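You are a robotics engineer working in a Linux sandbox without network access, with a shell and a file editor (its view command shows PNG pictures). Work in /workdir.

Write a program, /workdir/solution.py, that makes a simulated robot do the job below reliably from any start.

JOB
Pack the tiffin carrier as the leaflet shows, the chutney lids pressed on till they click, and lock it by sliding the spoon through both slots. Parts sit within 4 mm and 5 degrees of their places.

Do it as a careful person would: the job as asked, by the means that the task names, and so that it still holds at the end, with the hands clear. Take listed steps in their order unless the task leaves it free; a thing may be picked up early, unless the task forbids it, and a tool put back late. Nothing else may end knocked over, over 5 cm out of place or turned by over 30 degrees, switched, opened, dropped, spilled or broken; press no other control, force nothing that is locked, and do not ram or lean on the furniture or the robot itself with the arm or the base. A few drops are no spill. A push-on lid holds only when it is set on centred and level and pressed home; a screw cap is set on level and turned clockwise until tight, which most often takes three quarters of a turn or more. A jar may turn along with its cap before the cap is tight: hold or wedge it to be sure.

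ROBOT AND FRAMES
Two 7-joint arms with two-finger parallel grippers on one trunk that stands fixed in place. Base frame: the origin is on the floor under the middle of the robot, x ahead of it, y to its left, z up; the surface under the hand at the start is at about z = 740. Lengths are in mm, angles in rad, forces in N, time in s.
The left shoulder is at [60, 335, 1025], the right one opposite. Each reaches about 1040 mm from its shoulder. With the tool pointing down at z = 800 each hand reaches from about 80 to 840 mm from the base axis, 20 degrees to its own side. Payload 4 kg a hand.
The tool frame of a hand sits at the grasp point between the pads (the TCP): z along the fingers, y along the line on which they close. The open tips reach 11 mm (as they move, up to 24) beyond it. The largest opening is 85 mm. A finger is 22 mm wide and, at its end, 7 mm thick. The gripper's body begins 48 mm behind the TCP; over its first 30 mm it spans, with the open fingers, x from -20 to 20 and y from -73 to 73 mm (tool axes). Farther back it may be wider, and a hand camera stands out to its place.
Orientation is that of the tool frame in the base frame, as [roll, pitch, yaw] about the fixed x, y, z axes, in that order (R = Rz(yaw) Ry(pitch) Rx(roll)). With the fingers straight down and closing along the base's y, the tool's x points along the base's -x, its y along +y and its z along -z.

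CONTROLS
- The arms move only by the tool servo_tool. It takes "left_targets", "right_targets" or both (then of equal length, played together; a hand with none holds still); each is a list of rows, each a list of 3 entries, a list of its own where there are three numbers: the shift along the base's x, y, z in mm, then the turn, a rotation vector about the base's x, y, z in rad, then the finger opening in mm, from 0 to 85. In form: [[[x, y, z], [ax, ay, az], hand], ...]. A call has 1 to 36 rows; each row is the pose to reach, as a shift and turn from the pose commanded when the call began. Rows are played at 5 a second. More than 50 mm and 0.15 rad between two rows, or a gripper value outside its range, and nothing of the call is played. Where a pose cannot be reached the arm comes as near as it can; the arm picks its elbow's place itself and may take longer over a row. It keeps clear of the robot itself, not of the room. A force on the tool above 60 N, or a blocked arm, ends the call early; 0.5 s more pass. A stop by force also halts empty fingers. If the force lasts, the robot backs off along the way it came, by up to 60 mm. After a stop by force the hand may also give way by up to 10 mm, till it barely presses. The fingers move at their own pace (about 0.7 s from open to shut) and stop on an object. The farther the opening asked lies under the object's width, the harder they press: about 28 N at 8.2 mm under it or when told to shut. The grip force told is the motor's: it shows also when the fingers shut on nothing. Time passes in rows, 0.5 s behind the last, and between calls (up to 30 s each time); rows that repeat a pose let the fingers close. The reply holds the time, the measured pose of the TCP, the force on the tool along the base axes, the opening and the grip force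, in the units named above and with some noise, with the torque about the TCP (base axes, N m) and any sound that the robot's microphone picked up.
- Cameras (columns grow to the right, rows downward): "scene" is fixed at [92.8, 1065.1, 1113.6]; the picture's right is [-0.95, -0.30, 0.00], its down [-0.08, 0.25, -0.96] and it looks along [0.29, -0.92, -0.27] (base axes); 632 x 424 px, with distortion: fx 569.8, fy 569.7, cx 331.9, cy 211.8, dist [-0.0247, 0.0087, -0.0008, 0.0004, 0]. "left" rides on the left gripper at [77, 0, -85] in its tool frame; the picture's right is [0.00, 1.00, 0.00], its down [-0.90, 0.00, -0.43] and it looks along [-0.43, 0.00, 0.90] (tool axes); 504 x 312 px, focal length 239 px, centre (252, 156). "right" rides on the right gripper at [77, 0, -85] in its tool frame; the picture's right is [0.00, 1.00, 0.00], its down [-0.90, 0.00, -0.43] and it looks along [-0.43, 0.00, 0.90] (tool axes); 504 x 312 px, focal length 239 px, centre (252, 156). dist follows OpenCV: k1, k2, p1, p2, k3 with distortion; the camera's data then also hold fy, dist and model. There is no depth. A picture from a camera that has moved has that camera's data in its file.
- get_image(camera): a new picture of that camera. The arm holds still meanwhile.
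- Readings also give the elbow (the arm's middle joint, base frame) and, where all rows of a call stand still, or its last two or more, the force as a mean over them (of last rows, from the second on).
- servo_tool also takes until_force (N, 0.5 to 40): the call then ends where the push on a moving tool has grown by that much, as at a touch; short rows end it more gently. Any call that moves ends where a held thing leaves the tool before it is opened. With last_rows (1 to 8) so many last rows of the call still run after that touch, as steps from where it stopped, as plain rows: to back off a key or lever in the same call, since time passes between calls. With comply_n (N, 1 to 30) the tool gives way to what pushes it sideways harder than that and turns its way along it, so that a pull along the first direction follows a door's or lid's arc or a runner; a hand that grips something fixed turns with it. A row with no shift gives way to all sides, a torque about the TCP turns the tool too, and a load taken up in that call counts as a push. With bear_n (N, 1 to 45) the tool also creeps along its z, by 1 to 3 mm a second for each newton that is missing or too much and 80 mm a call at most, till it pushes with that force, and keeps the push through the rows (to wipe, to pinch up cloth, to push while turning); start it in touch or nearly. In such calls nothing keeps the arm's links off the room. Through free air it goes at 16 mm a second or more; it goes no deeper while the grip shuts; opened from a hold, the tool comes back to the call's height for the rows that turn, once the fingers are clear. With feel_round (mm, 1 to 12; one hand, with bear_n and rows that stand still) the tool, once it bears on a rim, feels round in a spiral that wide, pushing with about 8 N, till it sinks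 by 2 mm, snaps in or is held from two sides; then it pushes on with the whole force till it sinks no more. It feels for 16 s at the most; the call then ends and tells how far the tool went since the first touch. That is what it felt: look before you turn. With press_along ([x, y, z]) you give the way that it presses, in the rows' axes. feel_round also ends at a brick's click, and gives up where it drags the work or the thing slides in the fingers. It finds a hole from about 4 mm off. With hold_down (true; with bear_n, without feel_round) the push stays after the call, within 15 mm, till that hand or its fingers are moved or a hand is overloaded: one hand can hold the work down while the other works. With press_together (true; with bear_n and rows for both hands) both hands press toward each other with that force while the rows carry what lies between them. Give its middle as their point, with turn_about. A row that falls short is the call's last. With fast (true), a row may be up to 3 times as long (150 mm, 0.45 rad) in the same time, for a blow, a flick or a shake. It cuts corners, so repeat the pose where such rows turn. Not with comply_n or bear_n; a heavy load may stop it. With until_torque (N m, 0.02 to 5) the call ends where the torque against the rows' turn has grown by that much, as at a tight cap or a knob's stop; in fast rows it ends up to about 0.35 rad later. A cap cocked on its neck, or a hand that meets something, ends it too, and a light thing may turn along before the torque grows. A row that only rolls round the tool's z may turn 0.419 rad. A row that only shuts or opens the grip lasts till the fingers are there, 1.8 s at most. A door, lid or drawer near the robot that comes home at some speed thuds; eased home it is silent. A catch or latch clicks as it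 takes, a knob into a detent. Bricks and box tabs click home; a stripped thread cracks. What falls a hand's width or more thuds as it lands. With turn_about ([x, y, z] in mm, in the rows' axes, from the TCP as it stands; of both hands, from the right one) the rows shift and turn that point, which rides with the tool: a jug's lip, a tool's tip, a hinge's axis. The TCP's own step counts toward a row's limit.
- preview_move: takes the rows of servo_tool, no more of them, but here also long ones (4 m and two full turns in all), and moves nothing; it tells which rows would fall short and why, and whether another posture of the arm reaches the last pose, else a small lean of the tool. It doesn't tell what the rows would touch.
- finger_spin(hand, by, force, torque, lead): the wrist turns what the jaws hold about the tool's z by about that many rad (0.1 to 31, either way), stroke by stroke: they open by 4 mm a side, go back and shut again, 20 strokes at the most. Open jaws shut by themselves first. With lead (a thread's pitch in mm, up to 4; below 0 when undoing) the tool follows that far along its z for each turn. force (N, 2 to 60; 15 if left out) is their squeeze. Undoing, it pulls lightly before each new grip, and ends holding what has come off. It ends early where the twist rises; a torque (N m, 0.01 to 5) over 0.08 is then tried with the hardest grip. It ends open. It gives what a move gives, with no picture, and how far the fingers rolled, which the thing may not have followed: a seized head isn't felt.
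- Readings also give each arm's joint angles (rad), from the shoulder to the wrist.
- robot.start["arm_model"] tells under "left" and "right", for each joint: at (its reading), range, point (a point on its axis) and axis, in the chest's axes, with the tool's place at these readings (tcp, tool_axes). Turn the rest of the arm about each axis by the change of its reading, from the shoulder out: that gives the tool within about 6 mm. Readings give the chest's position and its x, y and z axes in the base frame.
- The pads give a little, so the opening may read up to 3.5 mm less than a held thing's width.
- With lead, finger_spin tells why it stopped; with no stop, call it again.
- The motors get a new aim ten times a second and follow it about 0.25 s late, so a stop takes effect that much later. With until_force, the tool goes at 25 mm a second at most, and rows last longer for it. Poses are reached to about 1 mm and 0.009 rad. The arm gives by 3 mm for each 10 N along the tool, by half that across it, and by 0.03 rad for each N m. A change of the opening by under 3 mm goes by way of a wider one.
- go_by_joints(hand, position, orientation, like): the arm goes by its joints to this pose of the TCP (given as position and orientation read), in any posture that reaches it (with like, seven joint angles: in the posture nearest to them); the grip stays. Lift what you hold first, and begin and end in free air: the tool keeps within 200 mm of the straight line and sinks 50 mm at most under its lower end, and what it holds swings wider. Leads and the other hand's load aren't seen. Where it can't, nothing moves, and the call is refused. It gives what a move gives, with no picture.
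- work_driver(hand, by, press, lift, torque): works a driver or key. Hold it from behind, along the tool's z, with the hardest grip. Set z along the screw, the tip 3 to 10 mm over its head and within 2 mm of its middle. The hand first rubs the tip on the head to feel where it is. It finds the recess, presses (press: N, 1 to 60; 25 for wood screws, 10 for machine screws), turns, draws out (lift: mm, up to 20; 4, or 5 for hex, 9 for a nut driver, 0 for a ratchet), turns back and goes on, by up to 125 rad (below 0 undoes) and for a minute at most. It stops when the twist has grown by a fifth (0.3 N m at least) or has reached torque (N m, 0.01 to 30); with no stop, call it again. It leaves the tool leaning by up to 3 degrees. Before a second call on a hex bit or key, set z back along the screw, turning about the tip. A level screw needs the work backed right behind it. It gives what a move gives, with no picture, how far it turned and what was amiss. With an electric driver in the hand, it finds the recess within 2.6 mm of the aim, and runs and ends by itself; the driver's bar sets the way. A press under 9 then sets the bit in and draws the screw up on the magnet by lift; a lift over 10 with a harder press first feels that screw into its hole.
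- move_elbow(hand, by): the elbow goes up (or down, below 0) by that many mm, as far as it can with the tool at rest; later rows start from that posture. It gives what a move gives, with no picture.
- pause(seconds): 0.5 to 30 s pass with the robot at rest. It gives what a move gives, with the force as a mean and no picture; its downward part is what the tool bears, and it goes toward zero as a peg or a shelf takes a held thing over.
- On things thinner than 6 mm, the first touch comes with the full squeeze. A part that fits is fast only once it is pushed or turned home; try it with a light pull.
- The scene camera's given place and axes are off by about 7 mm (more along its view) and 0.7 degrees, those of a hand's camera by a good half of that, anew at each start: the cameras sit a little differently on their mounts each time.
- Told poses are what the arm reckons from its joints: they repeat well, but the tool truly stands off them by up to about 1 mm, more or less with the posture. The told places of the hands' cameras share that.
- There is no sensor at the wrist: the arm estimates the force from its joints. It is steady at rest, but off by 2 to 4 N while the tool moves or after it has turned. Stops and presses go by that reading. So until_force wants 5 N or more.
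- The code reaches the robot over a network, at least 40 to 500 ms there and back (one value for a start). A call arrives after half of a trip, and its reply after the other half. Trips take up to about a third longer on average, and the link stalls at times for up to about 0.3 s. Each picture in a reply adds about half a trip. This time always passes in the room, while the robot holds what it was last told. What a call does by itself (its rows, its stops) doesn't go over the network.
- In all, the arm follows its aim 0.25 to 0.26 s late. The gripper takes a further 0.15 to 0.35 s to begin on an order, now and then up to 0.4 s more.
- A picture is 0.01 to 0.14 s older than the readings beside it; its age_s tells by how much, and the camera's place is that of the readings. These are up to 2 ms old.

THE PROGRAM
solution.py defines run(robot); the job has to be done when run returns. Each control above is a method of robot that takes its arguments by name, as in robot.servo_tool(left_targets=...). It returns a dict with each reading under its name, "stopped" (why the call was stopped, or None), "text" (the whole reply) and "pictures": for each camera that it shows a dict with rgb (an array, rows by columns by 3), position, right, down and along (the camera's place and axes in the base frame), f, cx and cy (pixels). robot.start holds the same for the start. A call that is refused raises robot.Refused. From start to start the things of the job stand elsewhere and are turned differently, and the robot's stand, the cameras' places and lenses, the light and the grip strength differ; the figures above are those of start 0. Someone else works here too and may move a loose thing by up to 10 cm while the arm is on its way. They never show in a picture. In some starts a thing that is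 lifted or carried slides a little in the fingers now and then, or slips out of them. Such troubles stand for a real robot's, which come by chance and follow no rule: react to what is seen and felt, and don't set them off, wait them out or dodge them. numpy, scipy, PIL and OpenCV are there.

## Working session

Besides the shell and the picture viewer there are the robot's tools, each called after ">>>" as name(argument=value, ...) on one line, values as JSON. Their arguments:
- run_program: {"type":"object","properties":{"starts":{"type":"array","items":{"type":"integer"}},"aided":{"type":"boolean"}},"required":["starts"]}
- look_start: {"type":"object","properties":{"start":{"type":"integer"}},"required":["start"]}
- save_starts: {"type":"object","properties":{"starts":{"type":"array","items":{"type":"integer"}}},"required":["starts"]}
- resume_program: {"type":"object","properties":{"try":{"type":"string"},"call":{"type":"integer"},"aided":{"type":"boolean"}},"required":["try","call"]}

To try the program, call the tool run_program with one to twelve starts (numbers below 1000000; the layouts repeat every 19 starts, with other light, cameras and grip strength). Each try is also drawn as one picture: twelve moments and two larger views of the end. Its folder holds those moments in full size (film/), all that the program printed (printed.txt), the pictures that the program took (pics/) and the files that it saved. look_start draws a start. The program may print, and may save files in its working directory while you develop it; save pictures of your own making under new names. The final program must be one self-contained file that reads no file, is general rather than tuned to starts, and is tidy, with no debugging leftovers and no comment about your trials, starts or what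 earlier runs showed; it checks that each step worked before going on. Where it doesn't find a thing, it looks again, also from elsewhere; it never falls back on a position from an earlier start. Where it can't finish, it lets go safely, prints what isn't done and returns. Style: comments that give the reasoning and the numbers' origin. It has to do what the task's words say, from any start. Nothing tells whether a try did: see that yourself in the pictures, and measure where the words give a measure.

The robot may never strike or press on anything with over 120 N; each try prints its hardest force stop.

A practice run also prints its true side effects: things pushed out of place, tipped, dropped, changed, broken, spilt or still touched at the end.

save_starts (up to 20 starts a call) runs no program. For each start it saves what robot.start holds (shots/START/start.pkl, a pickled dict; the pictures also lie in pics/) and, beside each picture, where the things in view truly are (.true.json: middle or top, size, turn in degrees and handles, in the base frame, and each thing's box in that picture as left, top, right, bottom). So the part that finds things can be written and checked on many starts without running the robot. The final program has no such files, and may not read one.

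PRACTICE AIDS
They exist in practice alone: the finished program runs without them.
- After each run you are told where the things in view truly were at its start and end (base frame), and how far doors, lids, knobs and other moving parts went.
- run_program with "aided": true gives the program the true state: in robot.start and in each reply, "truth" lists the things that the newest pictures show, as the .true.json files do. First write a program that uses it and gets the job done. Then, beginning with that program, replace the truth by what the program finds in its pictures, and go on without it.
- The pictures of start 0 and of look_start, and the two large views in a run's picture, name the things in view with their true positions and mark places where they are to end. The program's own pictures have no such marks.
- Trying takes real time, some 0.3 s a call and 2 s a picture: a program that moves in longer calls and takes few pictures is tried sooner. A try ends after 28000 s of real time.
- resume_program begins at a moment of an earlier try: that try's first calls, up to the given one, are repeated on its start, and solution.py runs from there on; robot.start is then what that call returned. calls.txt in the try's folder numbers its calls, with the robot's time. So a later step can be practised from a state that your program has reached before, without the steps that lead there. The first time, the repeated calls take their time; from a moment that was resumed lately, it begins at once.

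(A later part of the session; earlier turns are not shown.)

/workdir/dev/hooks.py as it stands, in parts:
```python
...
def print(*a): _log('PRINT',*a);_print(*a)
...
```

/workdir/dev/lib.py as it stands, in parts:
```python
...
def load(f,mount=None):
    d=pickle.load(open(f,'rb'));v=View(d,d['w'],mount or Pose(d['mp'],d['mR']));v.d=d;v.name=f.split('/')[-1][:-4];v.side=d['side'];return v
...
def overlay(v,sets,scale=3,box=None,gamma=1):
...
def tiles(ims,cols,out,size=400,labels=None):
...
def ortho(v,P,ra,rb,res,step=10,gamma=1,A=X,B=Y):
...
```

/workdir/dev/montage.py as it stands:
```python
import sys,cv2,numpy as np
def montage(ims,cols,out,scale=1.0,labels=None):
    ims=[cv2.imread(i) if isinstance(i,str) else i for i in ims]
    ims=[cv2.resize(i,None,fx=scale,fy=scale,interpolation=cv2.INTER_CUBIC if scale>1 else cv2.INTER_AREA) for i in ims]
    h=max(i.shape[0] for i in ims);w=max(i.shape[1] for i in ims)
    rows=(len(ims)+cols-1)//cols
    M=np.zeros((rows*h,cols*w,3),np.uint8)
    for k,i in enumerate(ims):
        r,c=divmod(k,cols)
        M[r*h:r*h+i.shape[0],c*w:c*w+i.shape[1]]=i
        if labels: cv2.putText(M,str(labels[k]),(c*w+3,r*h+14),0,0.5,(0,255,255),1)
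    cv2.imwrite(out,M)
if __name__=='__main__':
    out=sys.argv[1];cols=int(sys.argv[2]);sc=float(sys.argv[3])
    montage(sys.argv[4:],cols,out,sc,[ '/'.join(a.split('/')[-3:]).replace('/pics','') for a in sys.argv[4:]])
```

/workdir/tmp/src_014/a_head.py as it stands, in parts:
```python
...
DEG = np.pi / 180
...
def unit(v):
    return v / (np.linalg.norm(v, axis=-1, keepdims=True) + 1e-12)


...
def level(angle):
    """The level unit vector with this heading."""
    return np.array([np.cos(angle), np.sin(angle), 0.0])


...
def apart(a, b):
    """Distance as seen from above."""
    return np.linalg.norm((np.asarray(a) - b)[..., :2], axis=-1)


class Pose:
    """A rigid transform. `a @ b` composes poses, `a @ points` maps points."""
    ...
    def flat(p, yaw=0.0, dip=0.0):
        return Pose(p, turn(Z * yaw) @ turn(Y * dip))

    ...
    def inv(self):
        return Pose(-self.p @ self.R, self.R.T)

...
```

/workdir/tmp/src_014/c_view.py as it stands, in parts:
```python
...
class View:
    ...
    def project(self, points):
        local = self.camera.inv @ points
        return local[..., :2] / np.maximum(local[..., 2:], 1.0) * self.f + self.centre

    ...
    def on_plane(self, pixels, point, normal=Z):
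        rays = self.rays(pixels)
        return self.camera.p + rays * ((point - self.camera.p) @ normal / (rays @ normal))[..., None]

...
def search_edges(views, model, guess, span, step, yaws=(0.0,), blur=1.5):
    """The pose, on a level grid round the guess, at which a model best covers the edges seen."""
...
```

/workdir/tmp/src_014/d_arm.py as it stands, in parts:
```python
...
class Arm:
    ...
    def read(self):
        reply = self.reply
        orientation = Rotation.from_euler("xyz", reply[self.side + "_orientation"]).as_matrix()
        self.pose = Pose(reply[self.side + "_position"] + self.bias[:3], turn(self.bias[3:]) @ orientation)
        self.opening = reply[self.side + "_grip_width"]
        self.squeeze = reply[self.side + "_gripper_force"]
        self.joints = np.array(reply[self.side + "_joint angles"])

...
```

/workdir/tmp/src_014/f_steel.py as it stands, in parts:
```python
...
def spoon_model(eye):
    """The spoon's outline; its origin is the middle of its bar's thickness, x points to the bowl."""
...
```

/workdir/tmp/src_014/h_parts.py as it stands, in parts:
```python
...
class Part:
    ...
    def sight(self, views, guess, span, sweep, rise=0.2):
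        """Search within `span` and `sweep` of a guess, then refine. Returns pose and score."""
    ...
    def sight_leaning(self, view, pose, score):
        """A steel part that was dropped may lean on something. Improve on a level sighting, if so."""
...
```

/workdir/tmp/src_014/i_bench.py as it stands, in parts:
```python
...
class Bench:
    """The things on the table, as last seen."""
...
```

```bash
cd /workdir && cat > dev/t34.py <<'E'
exec(open('dev/lib.py').read())
ims=[];lab=[]
def crop(run,n,want):
    v=load(glob.glob(f'runs/{run}/v{n:03d}*')[0]);T=[t for t in v.d['truth'] if 'pak' in t['name'] and (t['tilt']>30)==want]
    t=min(T,key=lambda t:np.linalg.norm(v.camera.p-t['centre']) if want else apart(v.tool.p if 'hover' in v.name else v.camera.p,t['centre']));c=np.array(t['centre']);a=unit(c-v.camera.p)
    x=level(t['yaw']*DEG);x=unit(x-a*(x@a));P=Pose(c,np.c_[x,np.cross(a,x),a])
    ims.append(ortho(v,P,(-25,25),(-25,25),.25,0));lab.append(f"{run[-2:]} {n} t{t['tilt']} d{np.linalg.norm(c-v.camera.p):.0f} e{np.degrees(np.arcsin(-a[2])):.0f}")
for run,ns in (('012_start44',(96,97)),('014_start16',(74,75,77,78)),('014_start17',(55,56)),('014_start8',(30,31))):
    for n in ns: crop(run,n,True)
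for run in ('012_start44','014_start16','014_start16','014_start17','014_start8'):
    L=open(f'runs/{run}/log.txt').read().split('\n');ks=[k for k,l in enumerate(L) if 'INSPECTED pakoda' in l];k=ks[0 if len(ims)!=14 else 2]
    n=int([l for l in L[:k] if ' look v' in l][-1].split()[3][1:4])
    crop(run,n,False);crop(run,n+1,False)
tiles(ims,5,'tmp/a.png',200,lab)
E
python dev/t34.py; cat src/c_view.py
```

```text
# ---------------------------------------------------------------- pictures

# The hand camera's nominal mount (right, down, along in tool axes).
CAMERA_TILT = 25.5 * DEG
MOUNT = Pose([77, 0, -85], turn(-CAMERA_TILT * Y) @ turn(90 * DEG * Z))


class View:
    """One hand camera picture, with the hand's pose and opening."""

    def __init__(self, picture, opening, mount):
        self.rgb = np.asarray(picture["rgb"], np.float32)
        self.f = picture["f"]
        # The stated centre counts from the pixel's corner, arrays from its middle.
        self.centre = np.array([picture["cx"], picture["cy"]]) - 0.5
        axes = np.transpose([picture["right"], picture["down"], picture["along"]])
        self.tool = Pose(picture["position"], turn(turn_vector(axes))) @ MOUNT.inv
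        self.opening = opening
        self.edge_maps, self.tints = {}, {}
        self.remount(mount)

    def remount(self, mount):
        self.camera = self.tool @ mount
        self.clear = np.ones(self.rgb.shape[:2], np.uint8)
        for low, high in finger_boxes(self.opening):
            self.clear &= 1 - self.covered(self.tool @ list(itertools.product(*zip(low, high))))

    def covered(self, points):
        """A mask of the pixels that a convex thing covers."""
        hull = cv2.convexHull(np.clip(self.project(points), -9999, 9999).round().astype(np.int32))
        return cv2.polylines(cv2.fillConvexPoly(np.zeros_like(self.clear), hull, 1), [hull], True, 1, 3)

    def only(self, clear):
        twin = copy.copy(self)
        twin.clear, twin.edge_maps, twin.tints = self.clear & clear, {}, {}
        return twin

    def past(self, points):
        """This view without the pixels that a held thing covers."""
        return self.only(1 - self.covered(points))

    def through(self, points):
        """What this view shows through an opening."""
        return self.only(self.covered(points))

    def project(self, points):
        local = self.camera.inv @ points
        return local[..., :2] / np.maximum(local[..., 2:], 1.0) * self.f + self.centre

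    def rays(self, pixels):
        slopes = (np.asarray(pixels, float) - self.centre) / self.f
        return np.concatenate([slopes, np.ones_like(slopes[..., :1])], -1) @ self.camera.R.T

    def on_plane(self, pixels, point, normal=Z):
        rays = self.rays(pixels)
        return self.camera.p + rays * ((point - self.camera.p) @ normal / (rays @ normal))[..., None]

    def sees(self, points):
        return sample(self.clear, self.project(points), cv2.INTER_NEAREST) > 0

    def chroma(self):
        """Log ratios red/green and green/blue, less those of the greyish background."""
        ratios = -np.diff(np.log(cv2.GaussianBlur(self.rgb, (0, 0), 0.6) + 8), axis=2)
        cast = np.median(ratios[(abs(ratios).max(2) < 0.25) & (self.clear > 0)], axis=0)
        return ratios - np.clip(cast, -0.08, 0.08)

    def tinted(self, tint):
        """This view with, as its first channel, how much of a tint each pixel has (0 to 120)."""
        if tint not in self.tints:
            share = self.chroma @ [1, 1j] / complex(*tint)
            amount = np.clip(share.real, 0, 1) * np.clip((38 - abs(np.angle(share, deg=True))) / 12, 0, 1)
            amount *= self.rgb.max(2) > 30
            near = cv2.blur(cv2.dilate(amount, np.ones((7, 7))), (3, 3))
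            twin = self.tints[tint] = copy.copy(self)
            twin.rgb = np.dstack([120 * amount, 0.25 * self.rgb * near[..., None]]).astype(np.float32)
            twin.edge_maps = {}
        return self.tints[tint]

    def edge_map(self, blur):
        """Edge direction as (cos, sin) of its doubled angle, so that dark-to-light and
        light-to-dark count alike: polished steel shows either. Strong edges saturate."""
        if blur not in self.edge_maps:
            smooth = cv2.GaussianBlur(self.rgb, (0, 0), 0.7)
            gx, gy = (cv2.Sobel(smooth, -1, *order, scale=1 / 8) for order in ((1, 0), (0, 1)))
            power = (gx * gx + gy * gy).mean(2) + 5.0 ** 2
            field = np.dstack([(gx * gx - gy * gy).mean(2), (2 * gx * gy).mean(2)]) / power[..., None]
            self.edge_maps[blur] = cv2.GaussianBlur(field * self.clear[..., None], (0, 0), blur)
        return self.edge_maps[blur]

    def outline(self, edges):
        """Pixels of an edge model's points, and the normals to the edges there."""
        ends = self.project(edges)
        along = unit(ends[..., 1, :] - ends[..., 0, :])
        return ends[..., 0, :], along[..., ::-1] * [-1, 1]

    def find_edges(self, pixels, normals, reach):
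        """How far along each normal the clearest edge within reach lies, and its weight."""
        steps = np.arange(-reach - 1, reach + 1.01, 0.25)
        line = pixels[:, None] + normals[:, None] * steps[:, None]
        side = normals[:, None, ::-1] * [-1, 1]
        profile = sum(sample(self.rgb, line + side * k, cv2.INTER_CUBIC) for k in (-1, 0, 1)) / 3
        contrast = np.linalg.norm(profile[:, 4:] - profile[:, :-4], axis=2)
        steps = steps[2:-2]
        before, here, after = contrast[:, :-2], contrast[:, 1:-1], contrast[:, 2:]
        peaks = here * (here >= before) * (here > after)
        best = (np.sqrt(peaks) * np.exp(-0.5 * (steps[1:-1] / reach) ** 2)).argmax(1)
        before, here, after, peak = (a[np.arange(len(best)), best] for a in (before, here, after, peaks))
        gap = steps[1:-1][best] + 0.125 * np.clip((after - before) / (2 * here - before - after + 1e-6), -1, 1)
        visible = sample(self.clear, line[:, [0, -1]], cv2.INTER_NEAREST).all(1)
        return gap, visible * peak ** 2 / (peak ** 2 + 12.0 ** 2)


def sample(image, pixels, interpolation=cv2.INTER_LINEAR):
    """The image's values at any array of pixel places; 0 outside of it."""
    flat = np.clip(pixels, -999, 9999).astype(np.float32).reshape(-1, 2)
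    grid = np.pad(flat, ((0, -len(flat) % 256 + 256), (0, 0))).reshape(-1, 256, 2)
    values = cv2.remap(image, grid, None, interpolation)
    return values.reshape(-1, *image.shape[2:])[:len(flat)].reshape(np.shape(pixels)[:-1] + image.shape[2:])


# An edge model is an array (n, 2, 3): points on a thing's edges, each with a
# second point 1 mm farther along that edge.

def line(a, b, spacing=2.0):
    a, b = np.array(a, float), np.array(b, float)
    count = max(2, round(np.linalg.norm(b - a) / spacing))
    points = a + (b - a) * ((np.arange(count) + 0.5) / count)[:, None]
    return np.stack([points, points + unit(b - a)], 1)


def ring(radius, z, spacing=3.0):
    angles = np.linspace(0, 2 * np.pi, max(6, round(2 * np.pi * radius / spacing)), endpoint=False)
    out = np.stack([np.cos(angles), np.sin(angles), 0 * angles], 1)
    return np.stack([out * radius, out * radius + np.cross(Z, out)], 1) + Z * z


def silhouette(points):
    """The edge model of a convex thing, given points all over its surface."""
    def model(eye):
        axes = np.linalg.svd((points.mean(0) - eye)[None])[2]
        local = (points - eye) @ axes.T
        flat = (local[:, 1:] / local[:, :1] * np.linalg.norm(eye)).astype(np.float32)
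        loop = cv2.convexHull(flat, returnPoints=False).ravel()
        loop = np.r_[loop, loop[0]]
        way = np.r_[0, np.linalg.norm(np.diff(flat[loop], axis=0), axis=1).cumsum()]
        at = np.linspace(0, way[-1], 64, endpoint=False)[:, None] + [0, 1]
        return np.dstack([np.interp(at % way[-1], way, column) for column in points[loop].T])
    return model


def mirrored(edges, *axes):
    edges = np.concatenate(edges)
    for axis in axes:
        edges = np.concatenate([edges, edges * (1 - 2 * axis)])
    return edges


def search_edges(views, model, guess, span, step, yaws=(0.0,), blur=1.5):
    """The pose, on a level grid round the guess, at which a model best covers the edges seen."""
    ticks = np.arange(-span, span + 0.01, step)
    shifts = np.array([[x, y, 0] for x in ticks for y in ticks])
    best = (-np.inf, guess)
    for yaw in yaws:
        pose = Pose(guess.p, turn(Z * yaw) @ guess.R)
        score = 0
        for view in views:
            edges = pose @ model(pose.inv @ view.camera.p)
            nx, ny = view.outline(edges)[1].T
            seen = sample(view.edge_map(blur), view.project(edges[:, 0] + shifts[:, None]))
            score = score + (seen[..., 0] * (nx * nx - ny * ny) + seen[..., 1] * 2 * nx * ny).mean(1)
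        if score.max() > best[0]:
            best = (score.max(), pose + shifts[score.argmax()])
    return best[1], best[0] / len(views)


def fit_edges(views, model, guess, slack, reaches=(3, 2, 1.5, 1.5)):
    """Refine a pose until the model lies on the edges seen.

    `model(eye)` gives the edges that show from a camera place in the thing's own axes.
    `slack` tells how far the guess may be off along and about those axes.
    """
    slack, state = np.array(slack, float), np.zeros(6)
    for reach in reaches:
        pose = guess.nudged(state * slack)
        found = []
        for view in views:
            edges = model(pose.inv @ view.camera.p)
            pixels, normals = view.outline(pose @ edges)
            moved = [view.project(guess.nudged((state + 0.01 * e) * slack) @ edges[:, 0]) for e in np.eye(6)]
            slopes = ((np.array(moved) - pixels) * normals).sum(2).T / 0.01
            found.append((slopes, *view.find_edges(pixels, normals, reach)))
        slopes, gaps, weights = (np.concatenate(column) for column in zip(*found))
        change = np.zeros(6)
        for scale in np.geomspace(reach, reach / 3, 5):  # Cauchy weights drop stray edges
            trust = weights / (1 + ((gaps - slopes @ change) / scale) ** 2)
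            change = np.linalg.solve((slopes.T * trust) @ slopes + np.eye(6), (slopes.T * trust) @ gaps - state)
        state += change
    return guess.nudged(state * slack)


def score_of(sighting):
    return sighting[1]
```

View /workdir/tmp/a.png

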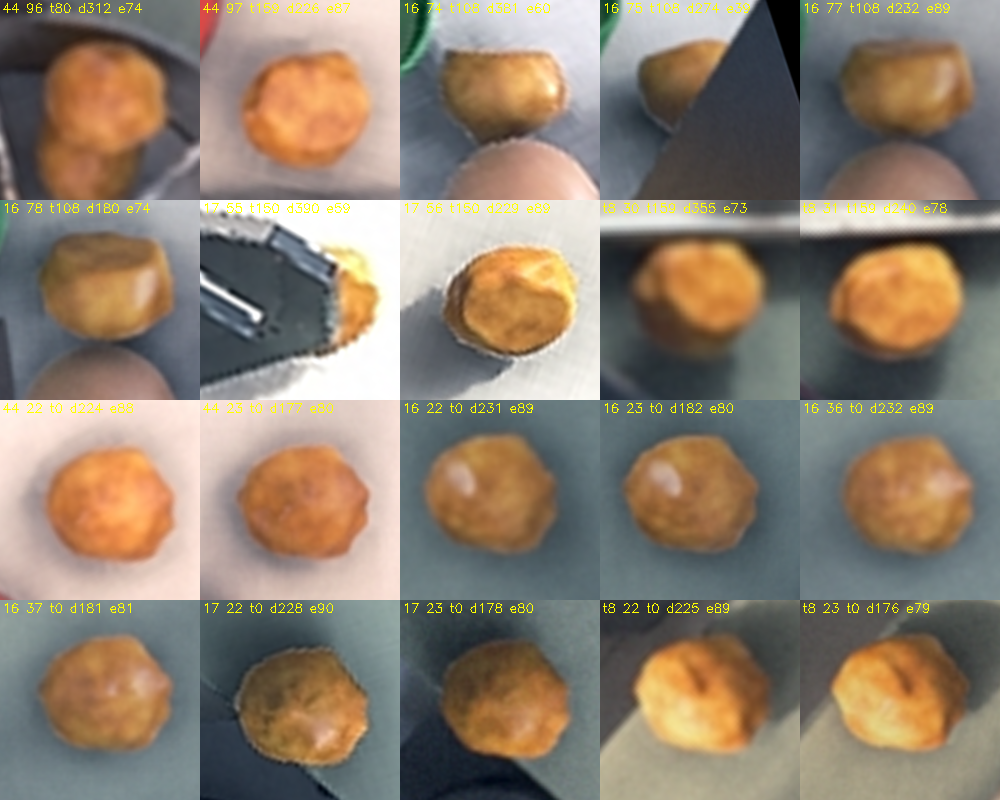

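```bash
cd /workdir && python - <<'E'
import pickle,numpy as np
G=pickle.load(open('tmp/G.pkl','rb'))
for g in G:
    if max(s[2] for s in g['steps'])>17.5 or any(o<c-0.6 for c,o,f in g['steps'][:3]): print(g['run'],g['t'],f"yaw {g['yaw']:.0f} p {g['pitch']:.0f} e {g['edge']:.1f}",*[f'{c}>{o}/{f:.0f}' for c,o,f in g['steps']],g['slip'])
S=np.array([(o-c,f) for g in G for c,o,f in g['steps'] if c<32])
for lo in np.arange(-3,7,.5):
    k=(S[:,0]>=lo)&(S[:,0]<lo+.5)
    if k.any(): print(lo,k.sum(),np.percentile(S[k,1],[0,25,50,75,100]).round(1))
E
grep -h " grip " runs/01[234]*/log.txt | awk '$7>3 && $6<$4-0.2' | wc -l;  for r in runs/01[0-4]*; do awk -v r=$r '/PLAN|NUDGED/{n=$4 $5} / grip /&&$7>3&&$6<$4+0.3{print substr(r,6),$1,n,$4,$6,$7}' $r/log.txt; done | grep -v pakoda | head -20; cat dev/x4.py
```

```text
013:44 242s yaw 179 p -23 e 7.8 30.0>30.0/0 26.9>25.2/2 23.8>26.1/9 270s row 9
014:1 426s yaw 154 p -0 e 5.9 30.8>30.8/0 27.7>26.0/28 24.6>26.8/8 None
014:1 448s yaw 175 p 22 e 3.7 30.8>30.8/0 27.7>27.9/0 24.6>24.1/30 457s row 3
014:11 320s yaw 179 p -23 e 7.5 29.8>30.0/0 26.7>26.0/25 327s row 1
014:12 908s yaw 106 p 0 e 6.7 33.7>33.8/0 30.6>30.2/26 27.5>31.0/8 41.0>40.7/0 None
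014:17 461s yaw 1 p -23 e 6.7 31.2>31.3/0 28.1>26.7/27 25.0>27.5/11 None
014:17 955s yaw -0 p -23 e 8.0 31.2>31.6/0 28.1>26.4/28 25.0>27.3/8 None
014:2 260s yaw 9 p 23 e 7.2 30.5>30.9/0 27.4>25.2/32 24.3>25.8/5 None
014:2 426s yaw -167 p -23 e 7.1 30.5>30.9/0 27.4>27.5/0 24.3>22.8/32 434s row 1
014:2 459s yaw -0 p -0 e -1.2 30.9>31.3/0 27.8>25.2/26 24.7>25.5/14 474s row 3
014:4 196s yaw -17 p -0 e 6.7 31.8>31.9/0 28.7>29.2/20 25.6>26.5/9 205s row 4
014:4 486s yaw 25 p -22 e 6.4 31.9>31.9/0 28.8>27.3/30 25.7>24.8/32 495s row 2
014:5 894s yaw -155 p -0 e 3.1 32.9>33.1/0 29.8>29.9/0 26.7>28.8/4 23.6>28.1/19 None
014:6 1040s yaw 157 p -0 e 7.1 28.3>30.0/2 25.2>29.0/10 22.1>28.7/20 None
014:6 1232s yaw 156 p 0 e 7.2 28.3>30.0/3 25.2>29.0/10 22.1>28.7/20 None
014:6 1516s yaw -20 p 22 e 4.4 29.1>28.7/18 26.0>29.7/7 22.9>29.0/13 None
-3.0 1 [26.2 26.2 26.2 26.2 26.2]
-2.5 1 [31.5 31.5 31.5 31.5 31.5]
-2.0 3 [ 2.3 15.  27.6 28.  28.5]
-1.5 3 [27.4 29.  30.5 31.3 32.1]
-1.0 4 [ 0.1  0.1 12.6 26.8 32.2]
-0.5 57 [ 0.   0.   0.   0.1 30.5]
0.0 138 [0.  0.  0.1 0.2 1.8]
0.5 83 [ 0.   0.2  0.9  1.5 20.2]
1.0 25 [ 0.5  2.2  2.5  3.3 10.8]
1.5 47 [2.2 4.2 5.5 7.  9.7]
2.0 56 [ 3.4  5.9  6.8  8.6 14.6]
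2.5 66 [ 0.2  6.8  8.6 10.  17.1]
3.0 29 [ 2.4  7.7  8.7  9.8 13.2]
3.5 20 [ 0.   9.8 12.1 15.1 17.5]
4.0 20 [ 1.6 10.7 11.2 12.8 16.4]
4.5 13 [10.1 10.9 11.5 12.  18.9]
5.0 24 [11.2 11.4 11.8 12.4 15. ]
5.5 15 [ 1.6 12.  12.2 13.  13.8]
6.0 5 [ 1.8 13.  13.3 13.8 13.9]
6.5 2 [19.8 19.8 19.8 19.9 19.9]
12
011_start3 528s  16.6 16.0 5.0
012_start38 4s  0.0 0.0 32.5
012_start38 10s  0.0 0.0 29.3
012_start39 4s  0.0 0.0 19.3
012_start39 11s  0.0 0.0 14.0
012_start40 4s  0.0 0.0 17.9
012_start40 10s  0.0 0.0 12.7
012_start41 3s  0.0 0.0 34.8
012_start41 10s  0.0 0.0 34.2
012_start42 3s  0.0 0.0 18.9
012_start42 10s  0.0 0.0 17.0
012_start43 4s  0.0 0.0 28.3
012_start43 10s  0.0 0.0 28.2
012_start44 4s  0.0 0.0 27.1
012_start44 10s  0.0 0.0 27.2
012_start45 4s  0.0 0.0 31.5
012_start45 10s  0.0 0.0 31.8
013_start3 4s  0.0 0.0 32.6
013_start3 10s  0.0 0.0 28.7
013_start38 4s  0.0 0.0 32.5
def _crush(P):
    H,B=P.hands,P.bench
    for k,part in enumerate(B.pakodas+B.eggs):
      try:
        H.inspect(part);O=B.obstacles(part)
        puts={a:ways_to_put(a,part,part.grips[:150],[part.pose],O) for a in H.arms};plan=best_transfer(part,part.pose,puts,O);arm=plan.arm;w=plan.grip.width
        room=clearance(part.pose@plan.take,w+5,O);wide=w+5+np.clip(1.5*(room-2),0,12)
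        v=H.hover(plan,part.pose,wide);part.pose=Pose(part.sight([v],part.pose,6,0)[0].p,part.pose.R);arm.feel_to(part.pose@plan.take);o=[]
        def g(x): arm.grip=x;arm.servo([arm.pose]*2);o.append(f'{arm.opening}/{arm.squeeze:.0f}')
        if k%3==0:
            for d in (3.1,0,-3.1,-6.2,-9.3,-12.4,3.1,0,-3.1): g(w+d+1.5*(k>0))
        elif k%3==1:
            for d in [3]*8+[5]*4+[7]*4+[10]*4: arm.grip=wide;arm.servo([arm.pose]);g(w-d)
        else:
            for _ in range(8): arm.grip=wide;arm.servo([arm.pose]);arm.close_on(w,13);o.append(f'{arm.opening}/{arm.squeeze:.0f}')
        _log('CRUSH',part.name,k%3,arm.strength,round(w,1),_ypr(plan.take),*o);arm.set_grip(wide);arm.move(arm.pose+60*Z)
      except Exception as e: _log('CRUSH',e);H.get_clear()
def _rt(part):
    T=_S['truth'];top=[t for t in T if 'red-b' in t['name']][0];B=_S['P'].bench
    t=min([t for t in T if 'pak' in t['name']],key=lambda t:apart(part.pose.p,t['centre']));return np.array(t['centre'])-top['centre'],t['yaw'],t['tilt']
_nudge0=Hands.nudge
def _nudge(self,part,plan):
    if part.name!='pakoda': return _nudge0(self,part,plan)
    arm,bench=plan.arm,self.bench;stroke=plan.goal.p-part.pose.p;u=unit(stroke);w=plan.grip.width
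    bench.note_stack([self.hover(plan,part.pose,w)],4);p0,y0,_=_rt(part);h=bench.over_dividers(part.pose@plan.take,w);o=[]
    def m(tag): arm.look();p,y,t=_rt(part);o.append(f'{tag}:{(p-p0)@u:.1f},{(p-p0)@np.cross(Z,u):.1f} y{y-y0:.0f} t{t}')
    left=arm.feel_to(h);m('down')
    for d in (apart(stroke,0),apart(stroke,0)+2.5): arm.feel_to(h+u*d,near=.1);m(f'{(arm.pose.p-h.p)@u:.1f}z{arm.pose.p[2]-h.p[2]:.1f}')
    arm.move(arm.pose+HOVER*Z,50);m('up');_log('SHOVE',round(w),_ypr(plan.take),f'want {apart(stroke,0)-3.5:.1f}',*o)
Hands.nudge=_nudge
_steps0=Packer.steps
def _steps(self):
    self.hands.survey(0);S=_steps0(self);k=_layout(self.bench);_log('LAYOUT',k)
    if k in(0,3): return [('crush',_crush,self)]
    if k in(1,4,6,7): return S[:2]
    return S[:1]+S[2:]
Packer.steps=_steps
_clear0=Hands.get_clear
def _clear(self):
    if _S['t']>1250: raise RuntimeError('time')
    _clear0(self)
Hands.get_clear=_clear
```

```bash
cd /workdir && grep -B7 "frame is not where" runs/014_start8/log.txt | head -16 | cut -c1-190; grep -h "sight red tin" runs/014_start8/log.txt | awk '{printf "%s ",$6}'; echo; for r in 13 17; do grep -B3 "made out\|spoon is not where" runs/014_start$r/log.txt | cut -c1-200; done; grep -B4 "above the spoon" runs/014_start12/log.txt | cut -c1-200;  grep -B3 "no way" runs/014_start17/log.txt | cut -c1-200
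```

```text
489s c213   feel_to left 0.8 [ 0.2  0.5 -0.6] z 774.3 F [0.7, 0.4, 1.3]
490s c214   grip 31.1 -> 30.8 0.0 F [1.0, 0.1, 1.1]
492s c215   grip 28.0 -> 28.0 0.7 F [1.1, 0.1, 1.3]
493s c216   grip 24.9 -> 27.2 8.5 F [0.8, -0.3, 1.5]
501s c221 look v042_l_check_load__look [ 526.2   22.2 1000.2] [120 -23   0] w 26.8 q3 0.1
501s c221   held pakoda 0.26 moved [-0.9 -0.4  0. ] err [-0.8  1.8  0.7] yaw 1.4 ttilt 2 dip -0.0
501s c221   sight red tin 0.13 [503.8  54.2 745.1] yaw -89.9 tilt 0.0 moved [-3.6  0.8 -0.9] [ 0.  -0.  -0.2] err [-1.2  1.2 -0.9] yaw 0.1 ttilt 0 dip -0.0
501s c221 PRINT the frame is not where it was
--
704s c308   feel_to left 1.1 [ 0.9 -0.6  0.3] z 771.3 F [-0.6, -0.3, 1.6]
706s c309   grip 31.1 -> 30.8 0.0 F [-0.2, -0.2, 1.6]
707s c310   grip 28.0 -> 28.0 0.5 F [-0.7, -0.4, 1.7]
708s c311   grip 24.9 -> 26.8 7.9 F [-0.6, -0.2, 1.6]
717s c316 look v057_l_check_load__look [ 524.6   87.9 1000.7] [-114  -22    0] w 26.8 q3 0.5
717s c316   held pakoda 0.34 moved [0.1 0.4 0. ] err [-0.2  2.1  0.2] yaw 1.1 ttilt 0 dip 0.1
717s c316   sight red tin 0.14 [505.4  55.8 745.5] yaw -89.3 tilt 0.0 moved [-0.2  0.9 -0.5] [ 0.   0.  -0.7] err [-0.6  2.8 -0.5] yaw -0.3 ttilt 0 dip 0.0
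0.45 0.50 0.46 0.49 0.47 0.13 0.47 0.15 0.21 0.45 0.14 0.44 0.14 0.44 0.15 0.46 0.14 0.49 0.15 0.49 0.15 
2130s c969   feel_to left 1.3 [-0.1 -1.3 -0.1] z 952.9 F [0.2, -2.2, 0.6]
2131s c971 look v151_l_watch__look [468.8 211.2 995.7] [-168   38   22] w 85.2 q3 0.0
2144s c974   feel_to left 0.5 [ 0.3 -0.2  0.4] z 953.4 F [0.2, 0.2, -0.1]
2148s c976 PRINT the spoon can't be made out from the side
--
2257s c1025   grip 16.0 -> 15.6 0.1 F [1.8, 1.1, -1.7]
2260s c1028 look v160_r_hover__look [ 560.8 -161.6  830.3] [-83 -20   0] w 16.0 q3 -0.3
2260s c1028   sight spoon 0.14 [545.7 -91.1 759.7] yaw -83.4 tilt 0.0 moved [-6.3  7.7 -0. ] [-0.   0.  -0.5] err [-5.3  2.9  2.7] yaw 6.6 ttilt 0 dip 0.0
2260s c1028 PRINT the spoon is not where it was
2321s c1087   feel_to left 1.1 [ 0.   1.1 -0.1] z 949.2 F [-0.1, -1.4, -0.6]
2322s c1089 look v172_l_watch__look [532.2 191.4 995.3] [-168   36   27] w 84.7 q3 -0.2
2332s c1091   feel_to left 0.6 [-0.5  0.3 -0.1] z 949.2 F [-0.2, 2.7, -0.3]
2337s c1093 PRINT the spoon can't be made out from the side
1944s c903   sight spoon 0.26 [554.6 -94.  759.7] yaw -86.3 tilt 0.0 moved [ 6.1  0.2 -0. ] [-0.   0.   0.3] err [ 3.6 -1.   2.7] yaw 3.7 ttilt 0 dip 0.0
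1948s c904 STOP stopped in row 13 (right hand): the force on the tool changed by as much as was asked; the commanded pose now lies on the row's line, as far along as the tool got
1949s c905 STOP stopped in row 4 (right hand): the force on the tool changed by as much as was asked; the commanded pose now lies on the row's line, as far along as the tool got
1949s c905   feel_to left 6.2 [-0.7 -0.2  6.1] z 784.4 F [-0.1, -0.1, 1.6]
1949s c905 PRINT the fingers met something above the spoon
1962s c885 look v136_l_look_at__look [ 450.1 -195.2  870.9] [150 -26   0] w 85.3 q3 -0.1
1962s c885   sight green pot lid 0.78 [ 476.7 -211.8  744.1] yaw 0.0 tilt 0.0 moved [-1.2 -0.2  0.1] [-0.  0.  0.] 
1962s c885 INSPECTED green pot lid 
1962s c885 PRINT no way to grip and place the green pot lid
```

```bash
cd /workdir && cat src/f_steel.py | sed -n 1,112p; grep "WATCH\|look v1[5-9]" runs/014_start17/log.txt | tail -4 | cut -c1-200; ls runs/014_start13 | grep "v15[0-3]"; ls runs/014_start17 | grep "v17[0-4]"; grep -B3 -A1 "1944s" runs/014_start12/log.txt | cut -c1-170 | head -5; cat > dev/t35.py <<'E'
exec(open('dev/lib.py').read())
g=lambda r,n:load(glob.glob(f'runs/014_start{r}/v{n:03d}*')[0])
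V=[g(8,42),g(13,152),g(17,173),g(13,160)]
tiles([overlay(v,[],1) for v in V],2,'tmp/a.png',(504,312))
E
python dev/t35.py
```

```text
# ---------------------------------------------------------------- the steel parts

# Sizes measured on the parts. Each has its origin under its middle and x through its lugs.
TIN_RADIUS, TIN_HEIGHT, TIN_FLOOR, DIVIDER_TOP, LUG_TOP = 68.0, 56.0, 6.0, 20.5, 49.0
RIM_RADIUS, RIM_Z = 67.0, 55.0  # a tin's rim as it is seen
TIN_BORE = 64.0  # as the fingers feel it
FRAME_RADIUS, FRAME_FLOOR, STACK_PITCH = 72.5, 6.0, 52.0
KNOB_RADIUS, KNOB_TOP, COVER_TOP = 17.5, 22.0, 6.0
UPRIGHT_IN, UPRIGHT_OUT, UPRIGHT_HALF, UPRIGHT_TOP = 70.0, 73.0, 13.0, 210.0
SLOT_Z, SLOT_HALF_WIDTH, SLOT_HALF_HEIGHT = 189.5, 8.0, 3.75
SPOON_TIP, BAR_HALF_WIDTH, BAR_HALF_HEIGHT = -112.5, 5.5, 1.5
BOWL_X, BOWL_LENGTH, BOWL_WIDTH, BOWL_DEPTH = 89.5, 46.0, 32.0, 6.5
TRAY, REST_TOP = TABLE + 4.0, 18.0

DIVIDERS = {  # end points, from above
    "red": [(level(k * 60 * DEG) * 3, level(k * 60 * DEG) * 65) for k in range(6)],
    "yellow": [(-65 * Y, 65 * Y)] + [(-57 * X + y * Y, 57 * X + y * Y) for y in (-32.5, 32.5)],
    "green": [],
}


def lug_edges(z):
    return mirrored([line((69, 15, z), (80, 15, z), 1.5), line((68, 20, z), (80, 20, z), 1.5),
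                     line((80, 15, z), (80, 20, z), 1.5)], X, Y)


def fittings_model(colour):
    """The dividers or rings inside a tin, by which the three tins differ."""
    inside = [line(a, b, 5) + DIVIDER_TOP * Z + side * np.cross(Z, unit(b - a))
              for a, b in DIVIDERS[colour] for side in (-0.8, 0.8)]
    inside = np.concatenate(inside or [ring(radius, 13.5, 4) + x * X for x in (-32, 32) for radius in (24.5, 27.5)])

    def model(eye):
        points = inside[:, 0]
        at_rim = points + (eye - points) * ((TIN_HEIGHT - points[:, 2:]) / (eye[2] - points[:, 2:]))
        return inside[apart(at_rim, 0) < TIN_RADIUS - 4]
    return model


def tin_model(colour):
    fittings = fittings_model(colour)
    outside = [ring(RIM_RADIUS + 0.7, RIM_Z, 5), ring(RIM_RADIUS - 0.8, RIM_Z, 5), lug_edges(LUG_TOP)]
    return lambda eye: np.concatenate(outside + [fittings(eye)])


def cover_model(eye):
    return np.concatenate([ring(TIN_RADIUS, COVER_TOP), ring(KNOB_RADIUS, KNOB_TOP), lug_edges(COVER_TOP)])


def upright_edges(eye, bottom):
    """Outline and slot of the face that each upright turns to the camera."""
    edges = []
    for side in (-1, 1):
        x = side * (UPRIGHT_IN if side * eye[0] < UPRIGHT_IN else UPRIGHT_OUT)
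        low, high = SLOT_Z - SLOT_HALF_HEIGHT, SLOT_Z + SLOT_HALF_HEIGHT
        edges += [line((x, UPRIGHT_HALF, bottom), (x, UPRIGHT_HALF, 196), 3),
                  line((x, UPRIGHT_HALF, 197), (x, 4, UPRIGHT_TOP)),
                  line((x, SLOT_HALF_WIDTH, low), (x, SLOT_HALF_WIDTH, high))]
        edges += [line((x, 0, z), (x, y, z)) for y, z in ((4, UPRIGHT_TOP), (7, low), (7, high))]
    return mirrored(edges, Y)


def frame_model(eye):
    base = ring(FRAME_RADIUS, FRAME_FLOOR)
    return np.concatenate([base[abs(base[:, 0, 1]) > UPRIGHT_HALF], upright_edges(eye, 12)])


def closed_carrier_model(cover):
    """What shows from the side above the tins; `cover` is the lid's pose in the frame."""
    knob = silhouette(np.concatenate([ring(KNOB_RADIUS, z, 1.5)[:, 0] for z in (COVER_TOP + 2, KNOB_TOP)]))
    return lambda eye: np.concatenate([upright_edges(eye, 172), cover @ knob(cover.inv @ eye),
                                       cover @ ring(TIN_RADIUS, COVER_TOP, 8)])


def bowl_rim():
    """The outline of the spoon's bowl, round its own middle."""
    rim = ring(20, 0, 1.5) * [BOWL_LENGTH / 40, BOWL_WIDTH / 40, 1]
    return rim[rim[:, 0, 0] > -20]


def spoon_model(eye):
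    """The spoon's outline; its origin is the middle of its bar's thickness, x points to the bowl."""
    shoulder, corner = (SPOON_TIP + 8, BAR_HALF_WIDTH, 0), (SPOON_TIP, 3, 0)
    bar = mirrored([line(shoulder, (BOWL_X - BOWL_LENGTH / 2, BAR_HALF_WIDTH, 0), 5), line(corner, shoulder),
                    line(SPOON_TIP * X, corner, 1)], Y)
    # The outline follows the bar's lower edge on the camera's side, else its upper edge.
    bar[..., 2] = np.where(bar[..., 1] * (eye[1] - bar[..., 1]) > 0, -BAR_HALF_HEIGHT, BAR_HALF_HEIGHT)
    return np.concatenate([bar, bowl_rim() + BOWL_X * X])


def tray_rim(half_x, half_y):
    """The top of a tray's rim: 3 mm thick, 12 high, its corners rounded by 15."""
    edges = []
    for inset in (0, 3):
        corner = ring(15 - inset, 12)
        edges += [line((half_x - inset, 0, 12), (half_x - inset, half_y - 15, 12), 3),
                  line((0, half_y - inset, 12), (half_x - 15, half_y - inset, 12), 3),
                  corner[(corner[:, 0, :2] > 0).all(1)] + [half_x - 15, half_y - 15, 0]]
    return mirrored(edges, X, Y)


def egg_cradles():
    """The tops of the two cradles on the white tray."""
    cradle = mirrored([line((x, 13, 15), (x, 33, 15)) for x in (23, 26)]
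                      + [line((0, y, 15), (26, y, 15)) for y in (30, 33)], X, Y)
    return np.concatenate([cradle + [x, -95, 0] for x in (-91.5, -21.5)])


def spoon_rests():
    """The tops of the two blocks on the white tray."""
    rest = mirrored([line((0, 4, 0), (14, 4, 0)), line((14, 0, 0), (14, 4, 0))], X, Y)
    return np.concatenate([rest + [113, y, REST_TOP] for y in (-45, 83)])
2309s c1080 WATCH moved 0.2 aim [0. 0. 0.] tip [-15.3   0.4 190.4] dip 0.49 held [65.8  0.1 19.9] -29.77 ([480.0, 153.0, 845.0], -85.0, 0) ([485.0, 56.0, 927.0], -87.0, 0)
2315s c1084 look v171_l_watch__look [532.2 191.4 995.3] [-168   36   27] w 84.7 q3 -0.2
2316s c1085 WATCH moved 0.0 aim [0. 0. 0.] tip [-39.4  -0.3 188.7] dip -0.49 held [65.9  0.1 19.9] -29.88 ([480.0, 153.0, 845.0], -85.0, 0) ([483.0, 80.0, 928.0], -87.0, 1)
2322s c1089 look v172_l_watch__look [532.2 191.4 995.3] [-168   36   27] w 84.7 q3 -0.2
v150_l_watch__look.pkl
v151_l_watch__look.pkl
v152_r_overview__look.pkl
v153_r_overview__look.pkl
v170_l_watch__look.pkl
v171_l_watch__look.pkl
v172_l_watch__look.pkl
1926s c895 PLAN spoon right direct 6.4 [  0 -30   0] goal [192.4 159.7 929.5] 0.0s real 2732
1939s c899 ELBOW [-0.1  0.8 -0.2  1.6 -0.6  0.8  2. ]
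1941s c900   grip 20.0 -> 20.5 0.0 F [-1.1, 2.2, 2.1]
1944s c903 look v137_r_hover__look [ 552.  -159.6  828.9] [-87 -30   0] w 20.5 q3 -0.2
1944s c903   sight spoon 0.26 [554.6 -94.  759.7] yaw -86.3 tilt 0.0 moved [ 6.1  0.2 -0. ] [-0.   0.   0.3] err [ 3.6 -1.   2.7] yaw 3.7 ttilt 0 dip 0.0Traceback (most recent call last):
  File "/workdir/dev/t35.py", line 3, in <module>
    V=[g(8,42),g(13,152),g(17,173),g(13,160)]
                         ~^^^^^^^^
  File "/workdir/dev/t35.py", line 2, in <lambda>
    g=lambda r,n:load(glob.glob(f'runs/014_start{r}/v{n:03d}*')[0])
                      ~~~~~~~~~~~~~~~~~~~~~~~~~~~~~~~~~~~~~~~~~^^^
IndexError: list index out of range
```

View /workdir/tmp/a.png

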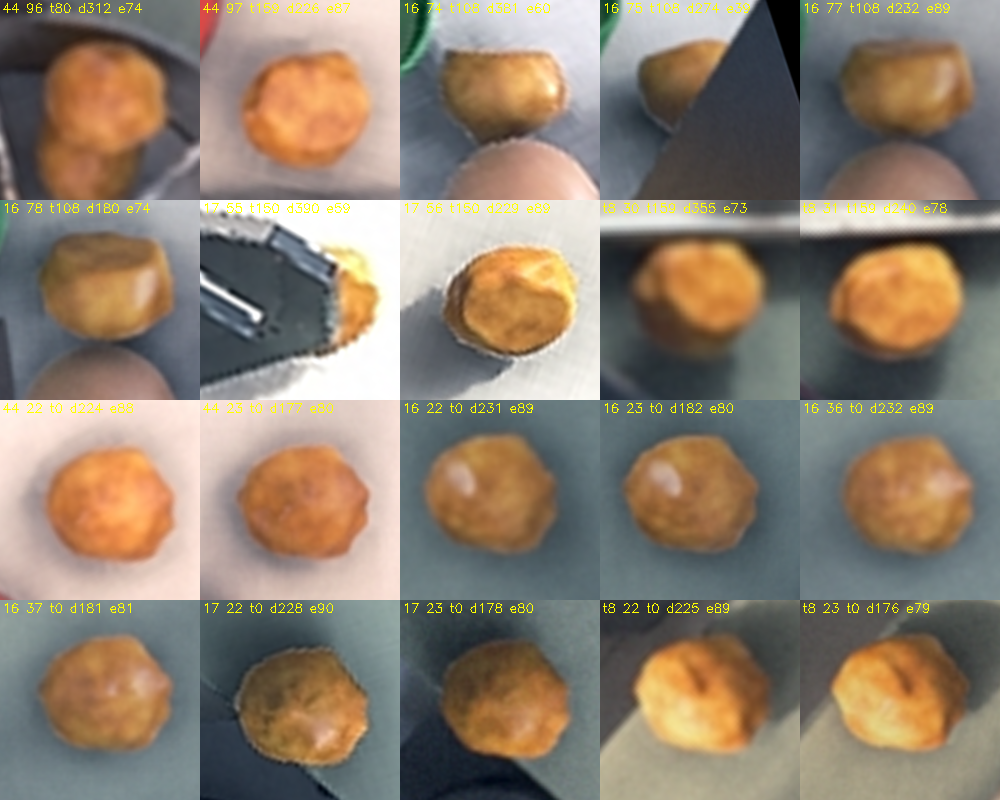

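```bash
cd /workdir && grep "WATCH" runs/014_start13/log.txt | head -12| tail -5 | cut -c1-200;  grep -B9 -m1 "made out" runs/014_start13/log.txt | cut -c1-130; grep -A8 "v172" runs/014_start17/log.txt | cut -c1-120|head -3; cat > dev/t35.py <<'E'
exec(open('dev/lib.py').read())
g=lambda r,n:load(glob.glob(f'runs/014_start{r}/v{n:03d}*')[0])
V=[g(8,42),g(13,151),g(17,172),g(13,160),g(12,137),g(12,136)]
tiles([overlay(v,[],1) for v in V],2,'tmp/a.png',(504,312))
E
python dev/t35.py
```

```text
2119s c962 WATCH moved 0.0 aim [0. 0. 0.] tip [-39.8   0.6 189. ] dip -0.15 held [65.8 -0.3 19.7] -29.77 ([412.0, 180.0, 845.0], -91.0, 0) ([410.0, 106.0, 928.0], -92.0, 1)
2126s c967 WATCH moved 0.0 aim [0. 0. 0.] tip [-63.7  -0.9 194.2] dip 2.48 held [64.7 -0.3 23.5] -27.02 ([412.0, 180.0, 845.0], -91.0, 0) ([409.0, 131.0, 928.0], -92.0, 1)
2394s c1098 WATCH moved 0.0 aim [0. 0. 0.] tip [ 98.   -0.1 189.1] dip 0.12 held [64.8  0.1 19.3] -29.66 ([412.0, 180.0, 845.0], -91.0, 0) ([408.0, -31.0, 927.0], -91.0, 0)
2403s c1105 WATCH moved 0.0 aim [0. 0. 0.] tip [ 79.3   0.2 190.1] dip 0.11 held [64.9  0.2 19. ] -29.89 ([412.0, 180.0, 845.0], -91.0, 0) ([409.0, -12.0, 928.0], -91.0, 0)
2410s c1110 WATCH moved 0.0 aim [0. 0. 0.] tip [ 65.9   0.9 190.1] dip 0.23 held [64.8  0.2 19.3] -29.77 ([412.0, 180.0, 845.0], -91.0, 0) ([410.0, 1.0, 928.0], -91.0, 0)
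2119s c962 WATCH moved 0.0 aim [0. 0. 0.] tip [-39.8   0.6 189. ] dip -0.15 held [65.8 -0.3 19.7] -29.77 ([412.0, 180.0, 845.0], -
2120s c963   feel_to left 0.2 [ 0.2 -0.1 -0. ] z 949.2 F [-0.2, 0.1, -1.2]
2123s c964   feel_to left 1.2 [-0.8  0.1  0.9] z 950.1 F [-0.1, -0.4, 1.1]
2124s c966 look v150_l_watch__look [468.8 211.3 995.7] [-168   38   22] w 85.2 q3 0.0
2126s c967 WATCH moved 0.0 aim [0. 0. 0.] tip [-63.7  -0.9 194.2] dip 2.48 held [64.7 -0.3 23.5] -27.02 ([412.0, 180.0, 845.0], -9
2128s c968   feel_to left 1.0 [ 0.6 -0.1 -0.7] z 952.3 F [-0.1, -0.8, -2.9]
2130s c969   feel_to left 1.3 [-0.1 -1.3 -0.1] z 952.9 F [0.2, -2.2, 0.6]
2131s c971 look v151_l_watch__look [468.8 211.2 995.7] [-168   38   22] w 85.2 q3 0.0
2144s c974   feel_to left 0.5 [ 0.3 -0.2  0.4] z 953.4 F [0.2, 0.2, -0.1]
2148s c976 PRINT the spoon can't be made out from the side
2322s c1089 look v172_l_watch__look [532.2 191.4 995.3] [-168   36   27] w 84.7 q3 -0.2
2332s c1091   feel_to left 0.6 [-0.5  0.3 -0.1] z 949.2 F [-0.2, 2.7, -0.3]
2337s c1093 PRINT the spoon can't be made out from the side
```

View /workdir/tmp/a.png

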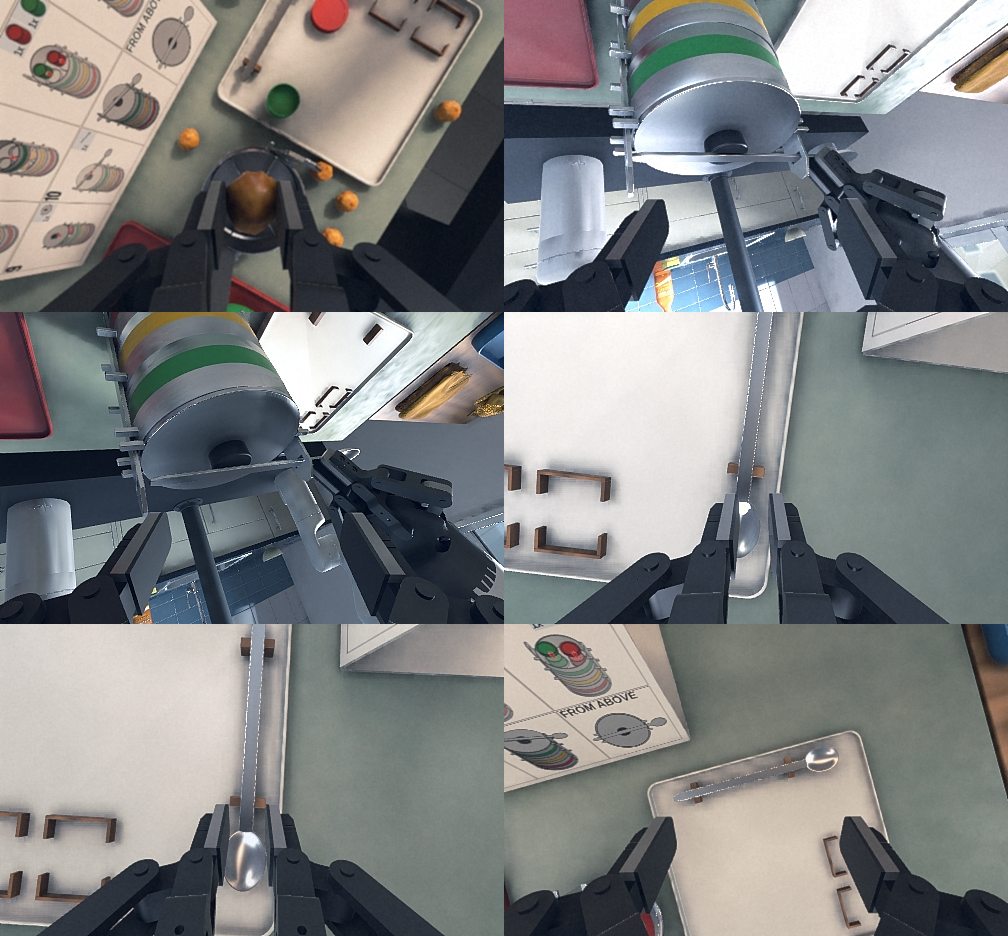

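```bash
cd /workdir && grep -B1 "INSPECTED spoon" runs/01[234]*/log.txt | grep -v "^--" | sed 's/runs.0//;s/_start/:/;s/.log.txt//' | awk '/INSP/{print $1,$5,$6,$7,$8,$9,$10,$11,$12,$13,$14,$15,$16} /sight/{printf "%s ",$5}'; grep -h -B1 "  frame err" runs/014*/log.txt | grep sight | awk '{print $4,$5,($6~/^0/?$6:$5)}' | sort -k3 -n | awk '$3<0.24{printf "%s:%s ",$1,$3}'; cat > dev/t36.py <<'E'
exec(open('dev/lib.py').read())
B=Bench()
for r,n in((12,136),(13,159)):
    v=load(glob.glob(f'runs/014_start{r}/v{n:03d}*')[0]);g=Pose(*v.d['state']['poses'][5]);print(v.name,g.p,g.yaw/DEG,[ (t['centre'],t['yaw']) for t in v.d['truth'] if 'spoon' in t['name']])
    p,s=B.spoon.sight([v],Pose.flat(g.p,g.yaw),10,.15);print(p.p,p.yaw/DEG,s);p,s=B.spoon.sight_leaning(v,p,s);print(p.p,p.yaw/DEG,p.tilt/DEG,s)
E
python dev/t36.py
```

```text
0.44 13:40:951s err [-0.8 -0.8 2.5] yaw 0.3 ttilt 0 dip 0.0  
0.48 13:40:1123s err [-0.9 -0.9 2.4] yaw 0.6 ttilt 0 dip 0.0  
0.47 13:43:927s err [-4.3 0. 2.5] yaw 2.6 ttilt 0 dip 0.0  
0.46 13:46:791s err [ 0.4 -0.6 2.8] yaw 0.4 ttilt 0 dip 0.0 
0.46 13:46:912s err [ 0.4 -0.2 2.8] yaw 0.5 ttilt 0 dip 0.0 
0.43 13:46:1040s err [ 0.1 -0.4 2.8] yaw 0.1 ttilt 0 dip 0.0 
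0.43 13:46:1162s err [-0.2 -0.1 2.8] yaw 0.7 ttilt 0 dip 0.0  
0.45 13:46:1288s err [ 0.2 -0.7 2.8] yaw 0.5 ttilt 0 dip 0.0 
0.57 14:11:1839s err [ 1.5 -0.8 2.6] yaw 0.2 ttilt 0 dip 0.0 
0.38 14:12:1926s err [-2.5 -1.2 2.7] yaw 3.4 ttilt 0 dip 0.0  
0.39 14:12:2026s err [ 2.1 -0.2 2.7] yaw 0.6 ttilt 0 dip 0.0 
0.41 14:13:2013s err [-1.4 -2.7 2.7] yaw 0.2 ttilt 0 dip 0.0  
0.36 14:13:2242s err [ 1. -4.8 2.7] yaw 7.1 ttilt 0 dip 0.0 
0.38 14:13:2337s err [-1.2 -2.8 2.7] yaw -0.2 ttilt 0 dip 0.0  
0.41 14:16:2238s err [-4. -3.2 2.7] yaw 3.3 ttilt 0 dip 0.0  
0.55 14:17:2207s err [-1. -1.5 2.8] yaw 0.1 ttilt 0 dip 0.0  
0.64 14:18:1652s err [-0.6 0.3 2.8] yaw -0.0 ttilt 0 dip 0.0  
red:0.15 red:0.17 red:0.17 red:0.17 red:0.18 red:0.18 red:0.18 red:0.18 green:0.19 red:0.19 red:0.19 red:0.20 red:0.20 red:0.20 red:0.20 red:0.20 red:0.20 red:0.20 red:0.20 red:0.20 red:0.20 red:0.20 green:0.21 green:0.21 red:0.21 red:0.21 red:0.21 red:0.21 red:0.21 red:0.21 green:0.22 green:0.22 green:0.22 red:0.22 green:0.23 green:0.23 green:0.23 red:0.23 v136_l_look_at__look [550.46 -92.56 759.74] -89.63796283555207 [([551.0, -93.0, 757.0], -90.0)]
[548.5  -94.19 759.73] -86.62772639446835 0.3849235421823883
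[548.5  -94.19 759.73] -86.62772639446835 0.0016567606848568303 0.3849235421823883
v159_l_look_at__look [551.49 -94.84 759.69] -89.95747597020375 [([551.0, -94.0, 757.0], -90.0)]
[551.97 -98.78 759.68] -82.93737013835137 0.35601656318663316
[ 552.49 -102.16  760.69] -83.31602234132127 13.629552373121314 0.3902134919655271
```

```bash
cd /workdir && cat > dev/t36.py <<'E'
exec(open('dev/lib.py').read())
B=Bench();ims=[]
for r,n in((12,136),(13,159)):
    v=load(glob.glob(f'runs/014_start{r}/v{n:03d}*')[0]);g=Pose(*v.d['state']['poses'][5])
    p,s=B.spoon.sight([v],Pose.flat(g.p,g.yaw),4,.0);print(p.p,p.yaw/DEG,s,p.inv@v.camera.p)
    for y in np.arange(-8,9,1.): print(round(float(search_edges([v],spoon_model,g,10,2,[y*DEG])[1]),2),end=' ')
    im=ortho(v,p,(-125,125),(-30,30),.25,0)
    for e in spoon_model(p.inv@v.camera.p)[:,0]:
        q=p.inv@v.on_plane(v.project(p@e),p.p);cv2.circle(im,(int((q[0]+125)*4),int((q[1]+30)*4)),1,(0,0,255),-1)
    ims.append(im)
cv2.imwrite('tmp/a.png',np.vstack(ims))
E
python dev/t36.py
```

```text
[552.72 -93.52 759.75] -89.66486902457774 0.3915308884057639 [ -3.96  -3.45 315.53]
0.24 0.25 0.27 0.28 0.28 0.29 0.31 0.31 0.33 0.3 0.32 0.34 0.32 0.31 0.32 0.32 0.31 [549.4  -97.01 759.68] -90.11024321378792 0.39645560865809343 [ -1.89   2.1  313.36]
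0.29 0.28 0.28 0.29 0.3 0.31 0.3 0.32 0.34 0.32 0.32 0.33 0.33 0.33 0.34 0.34 0.33 
```

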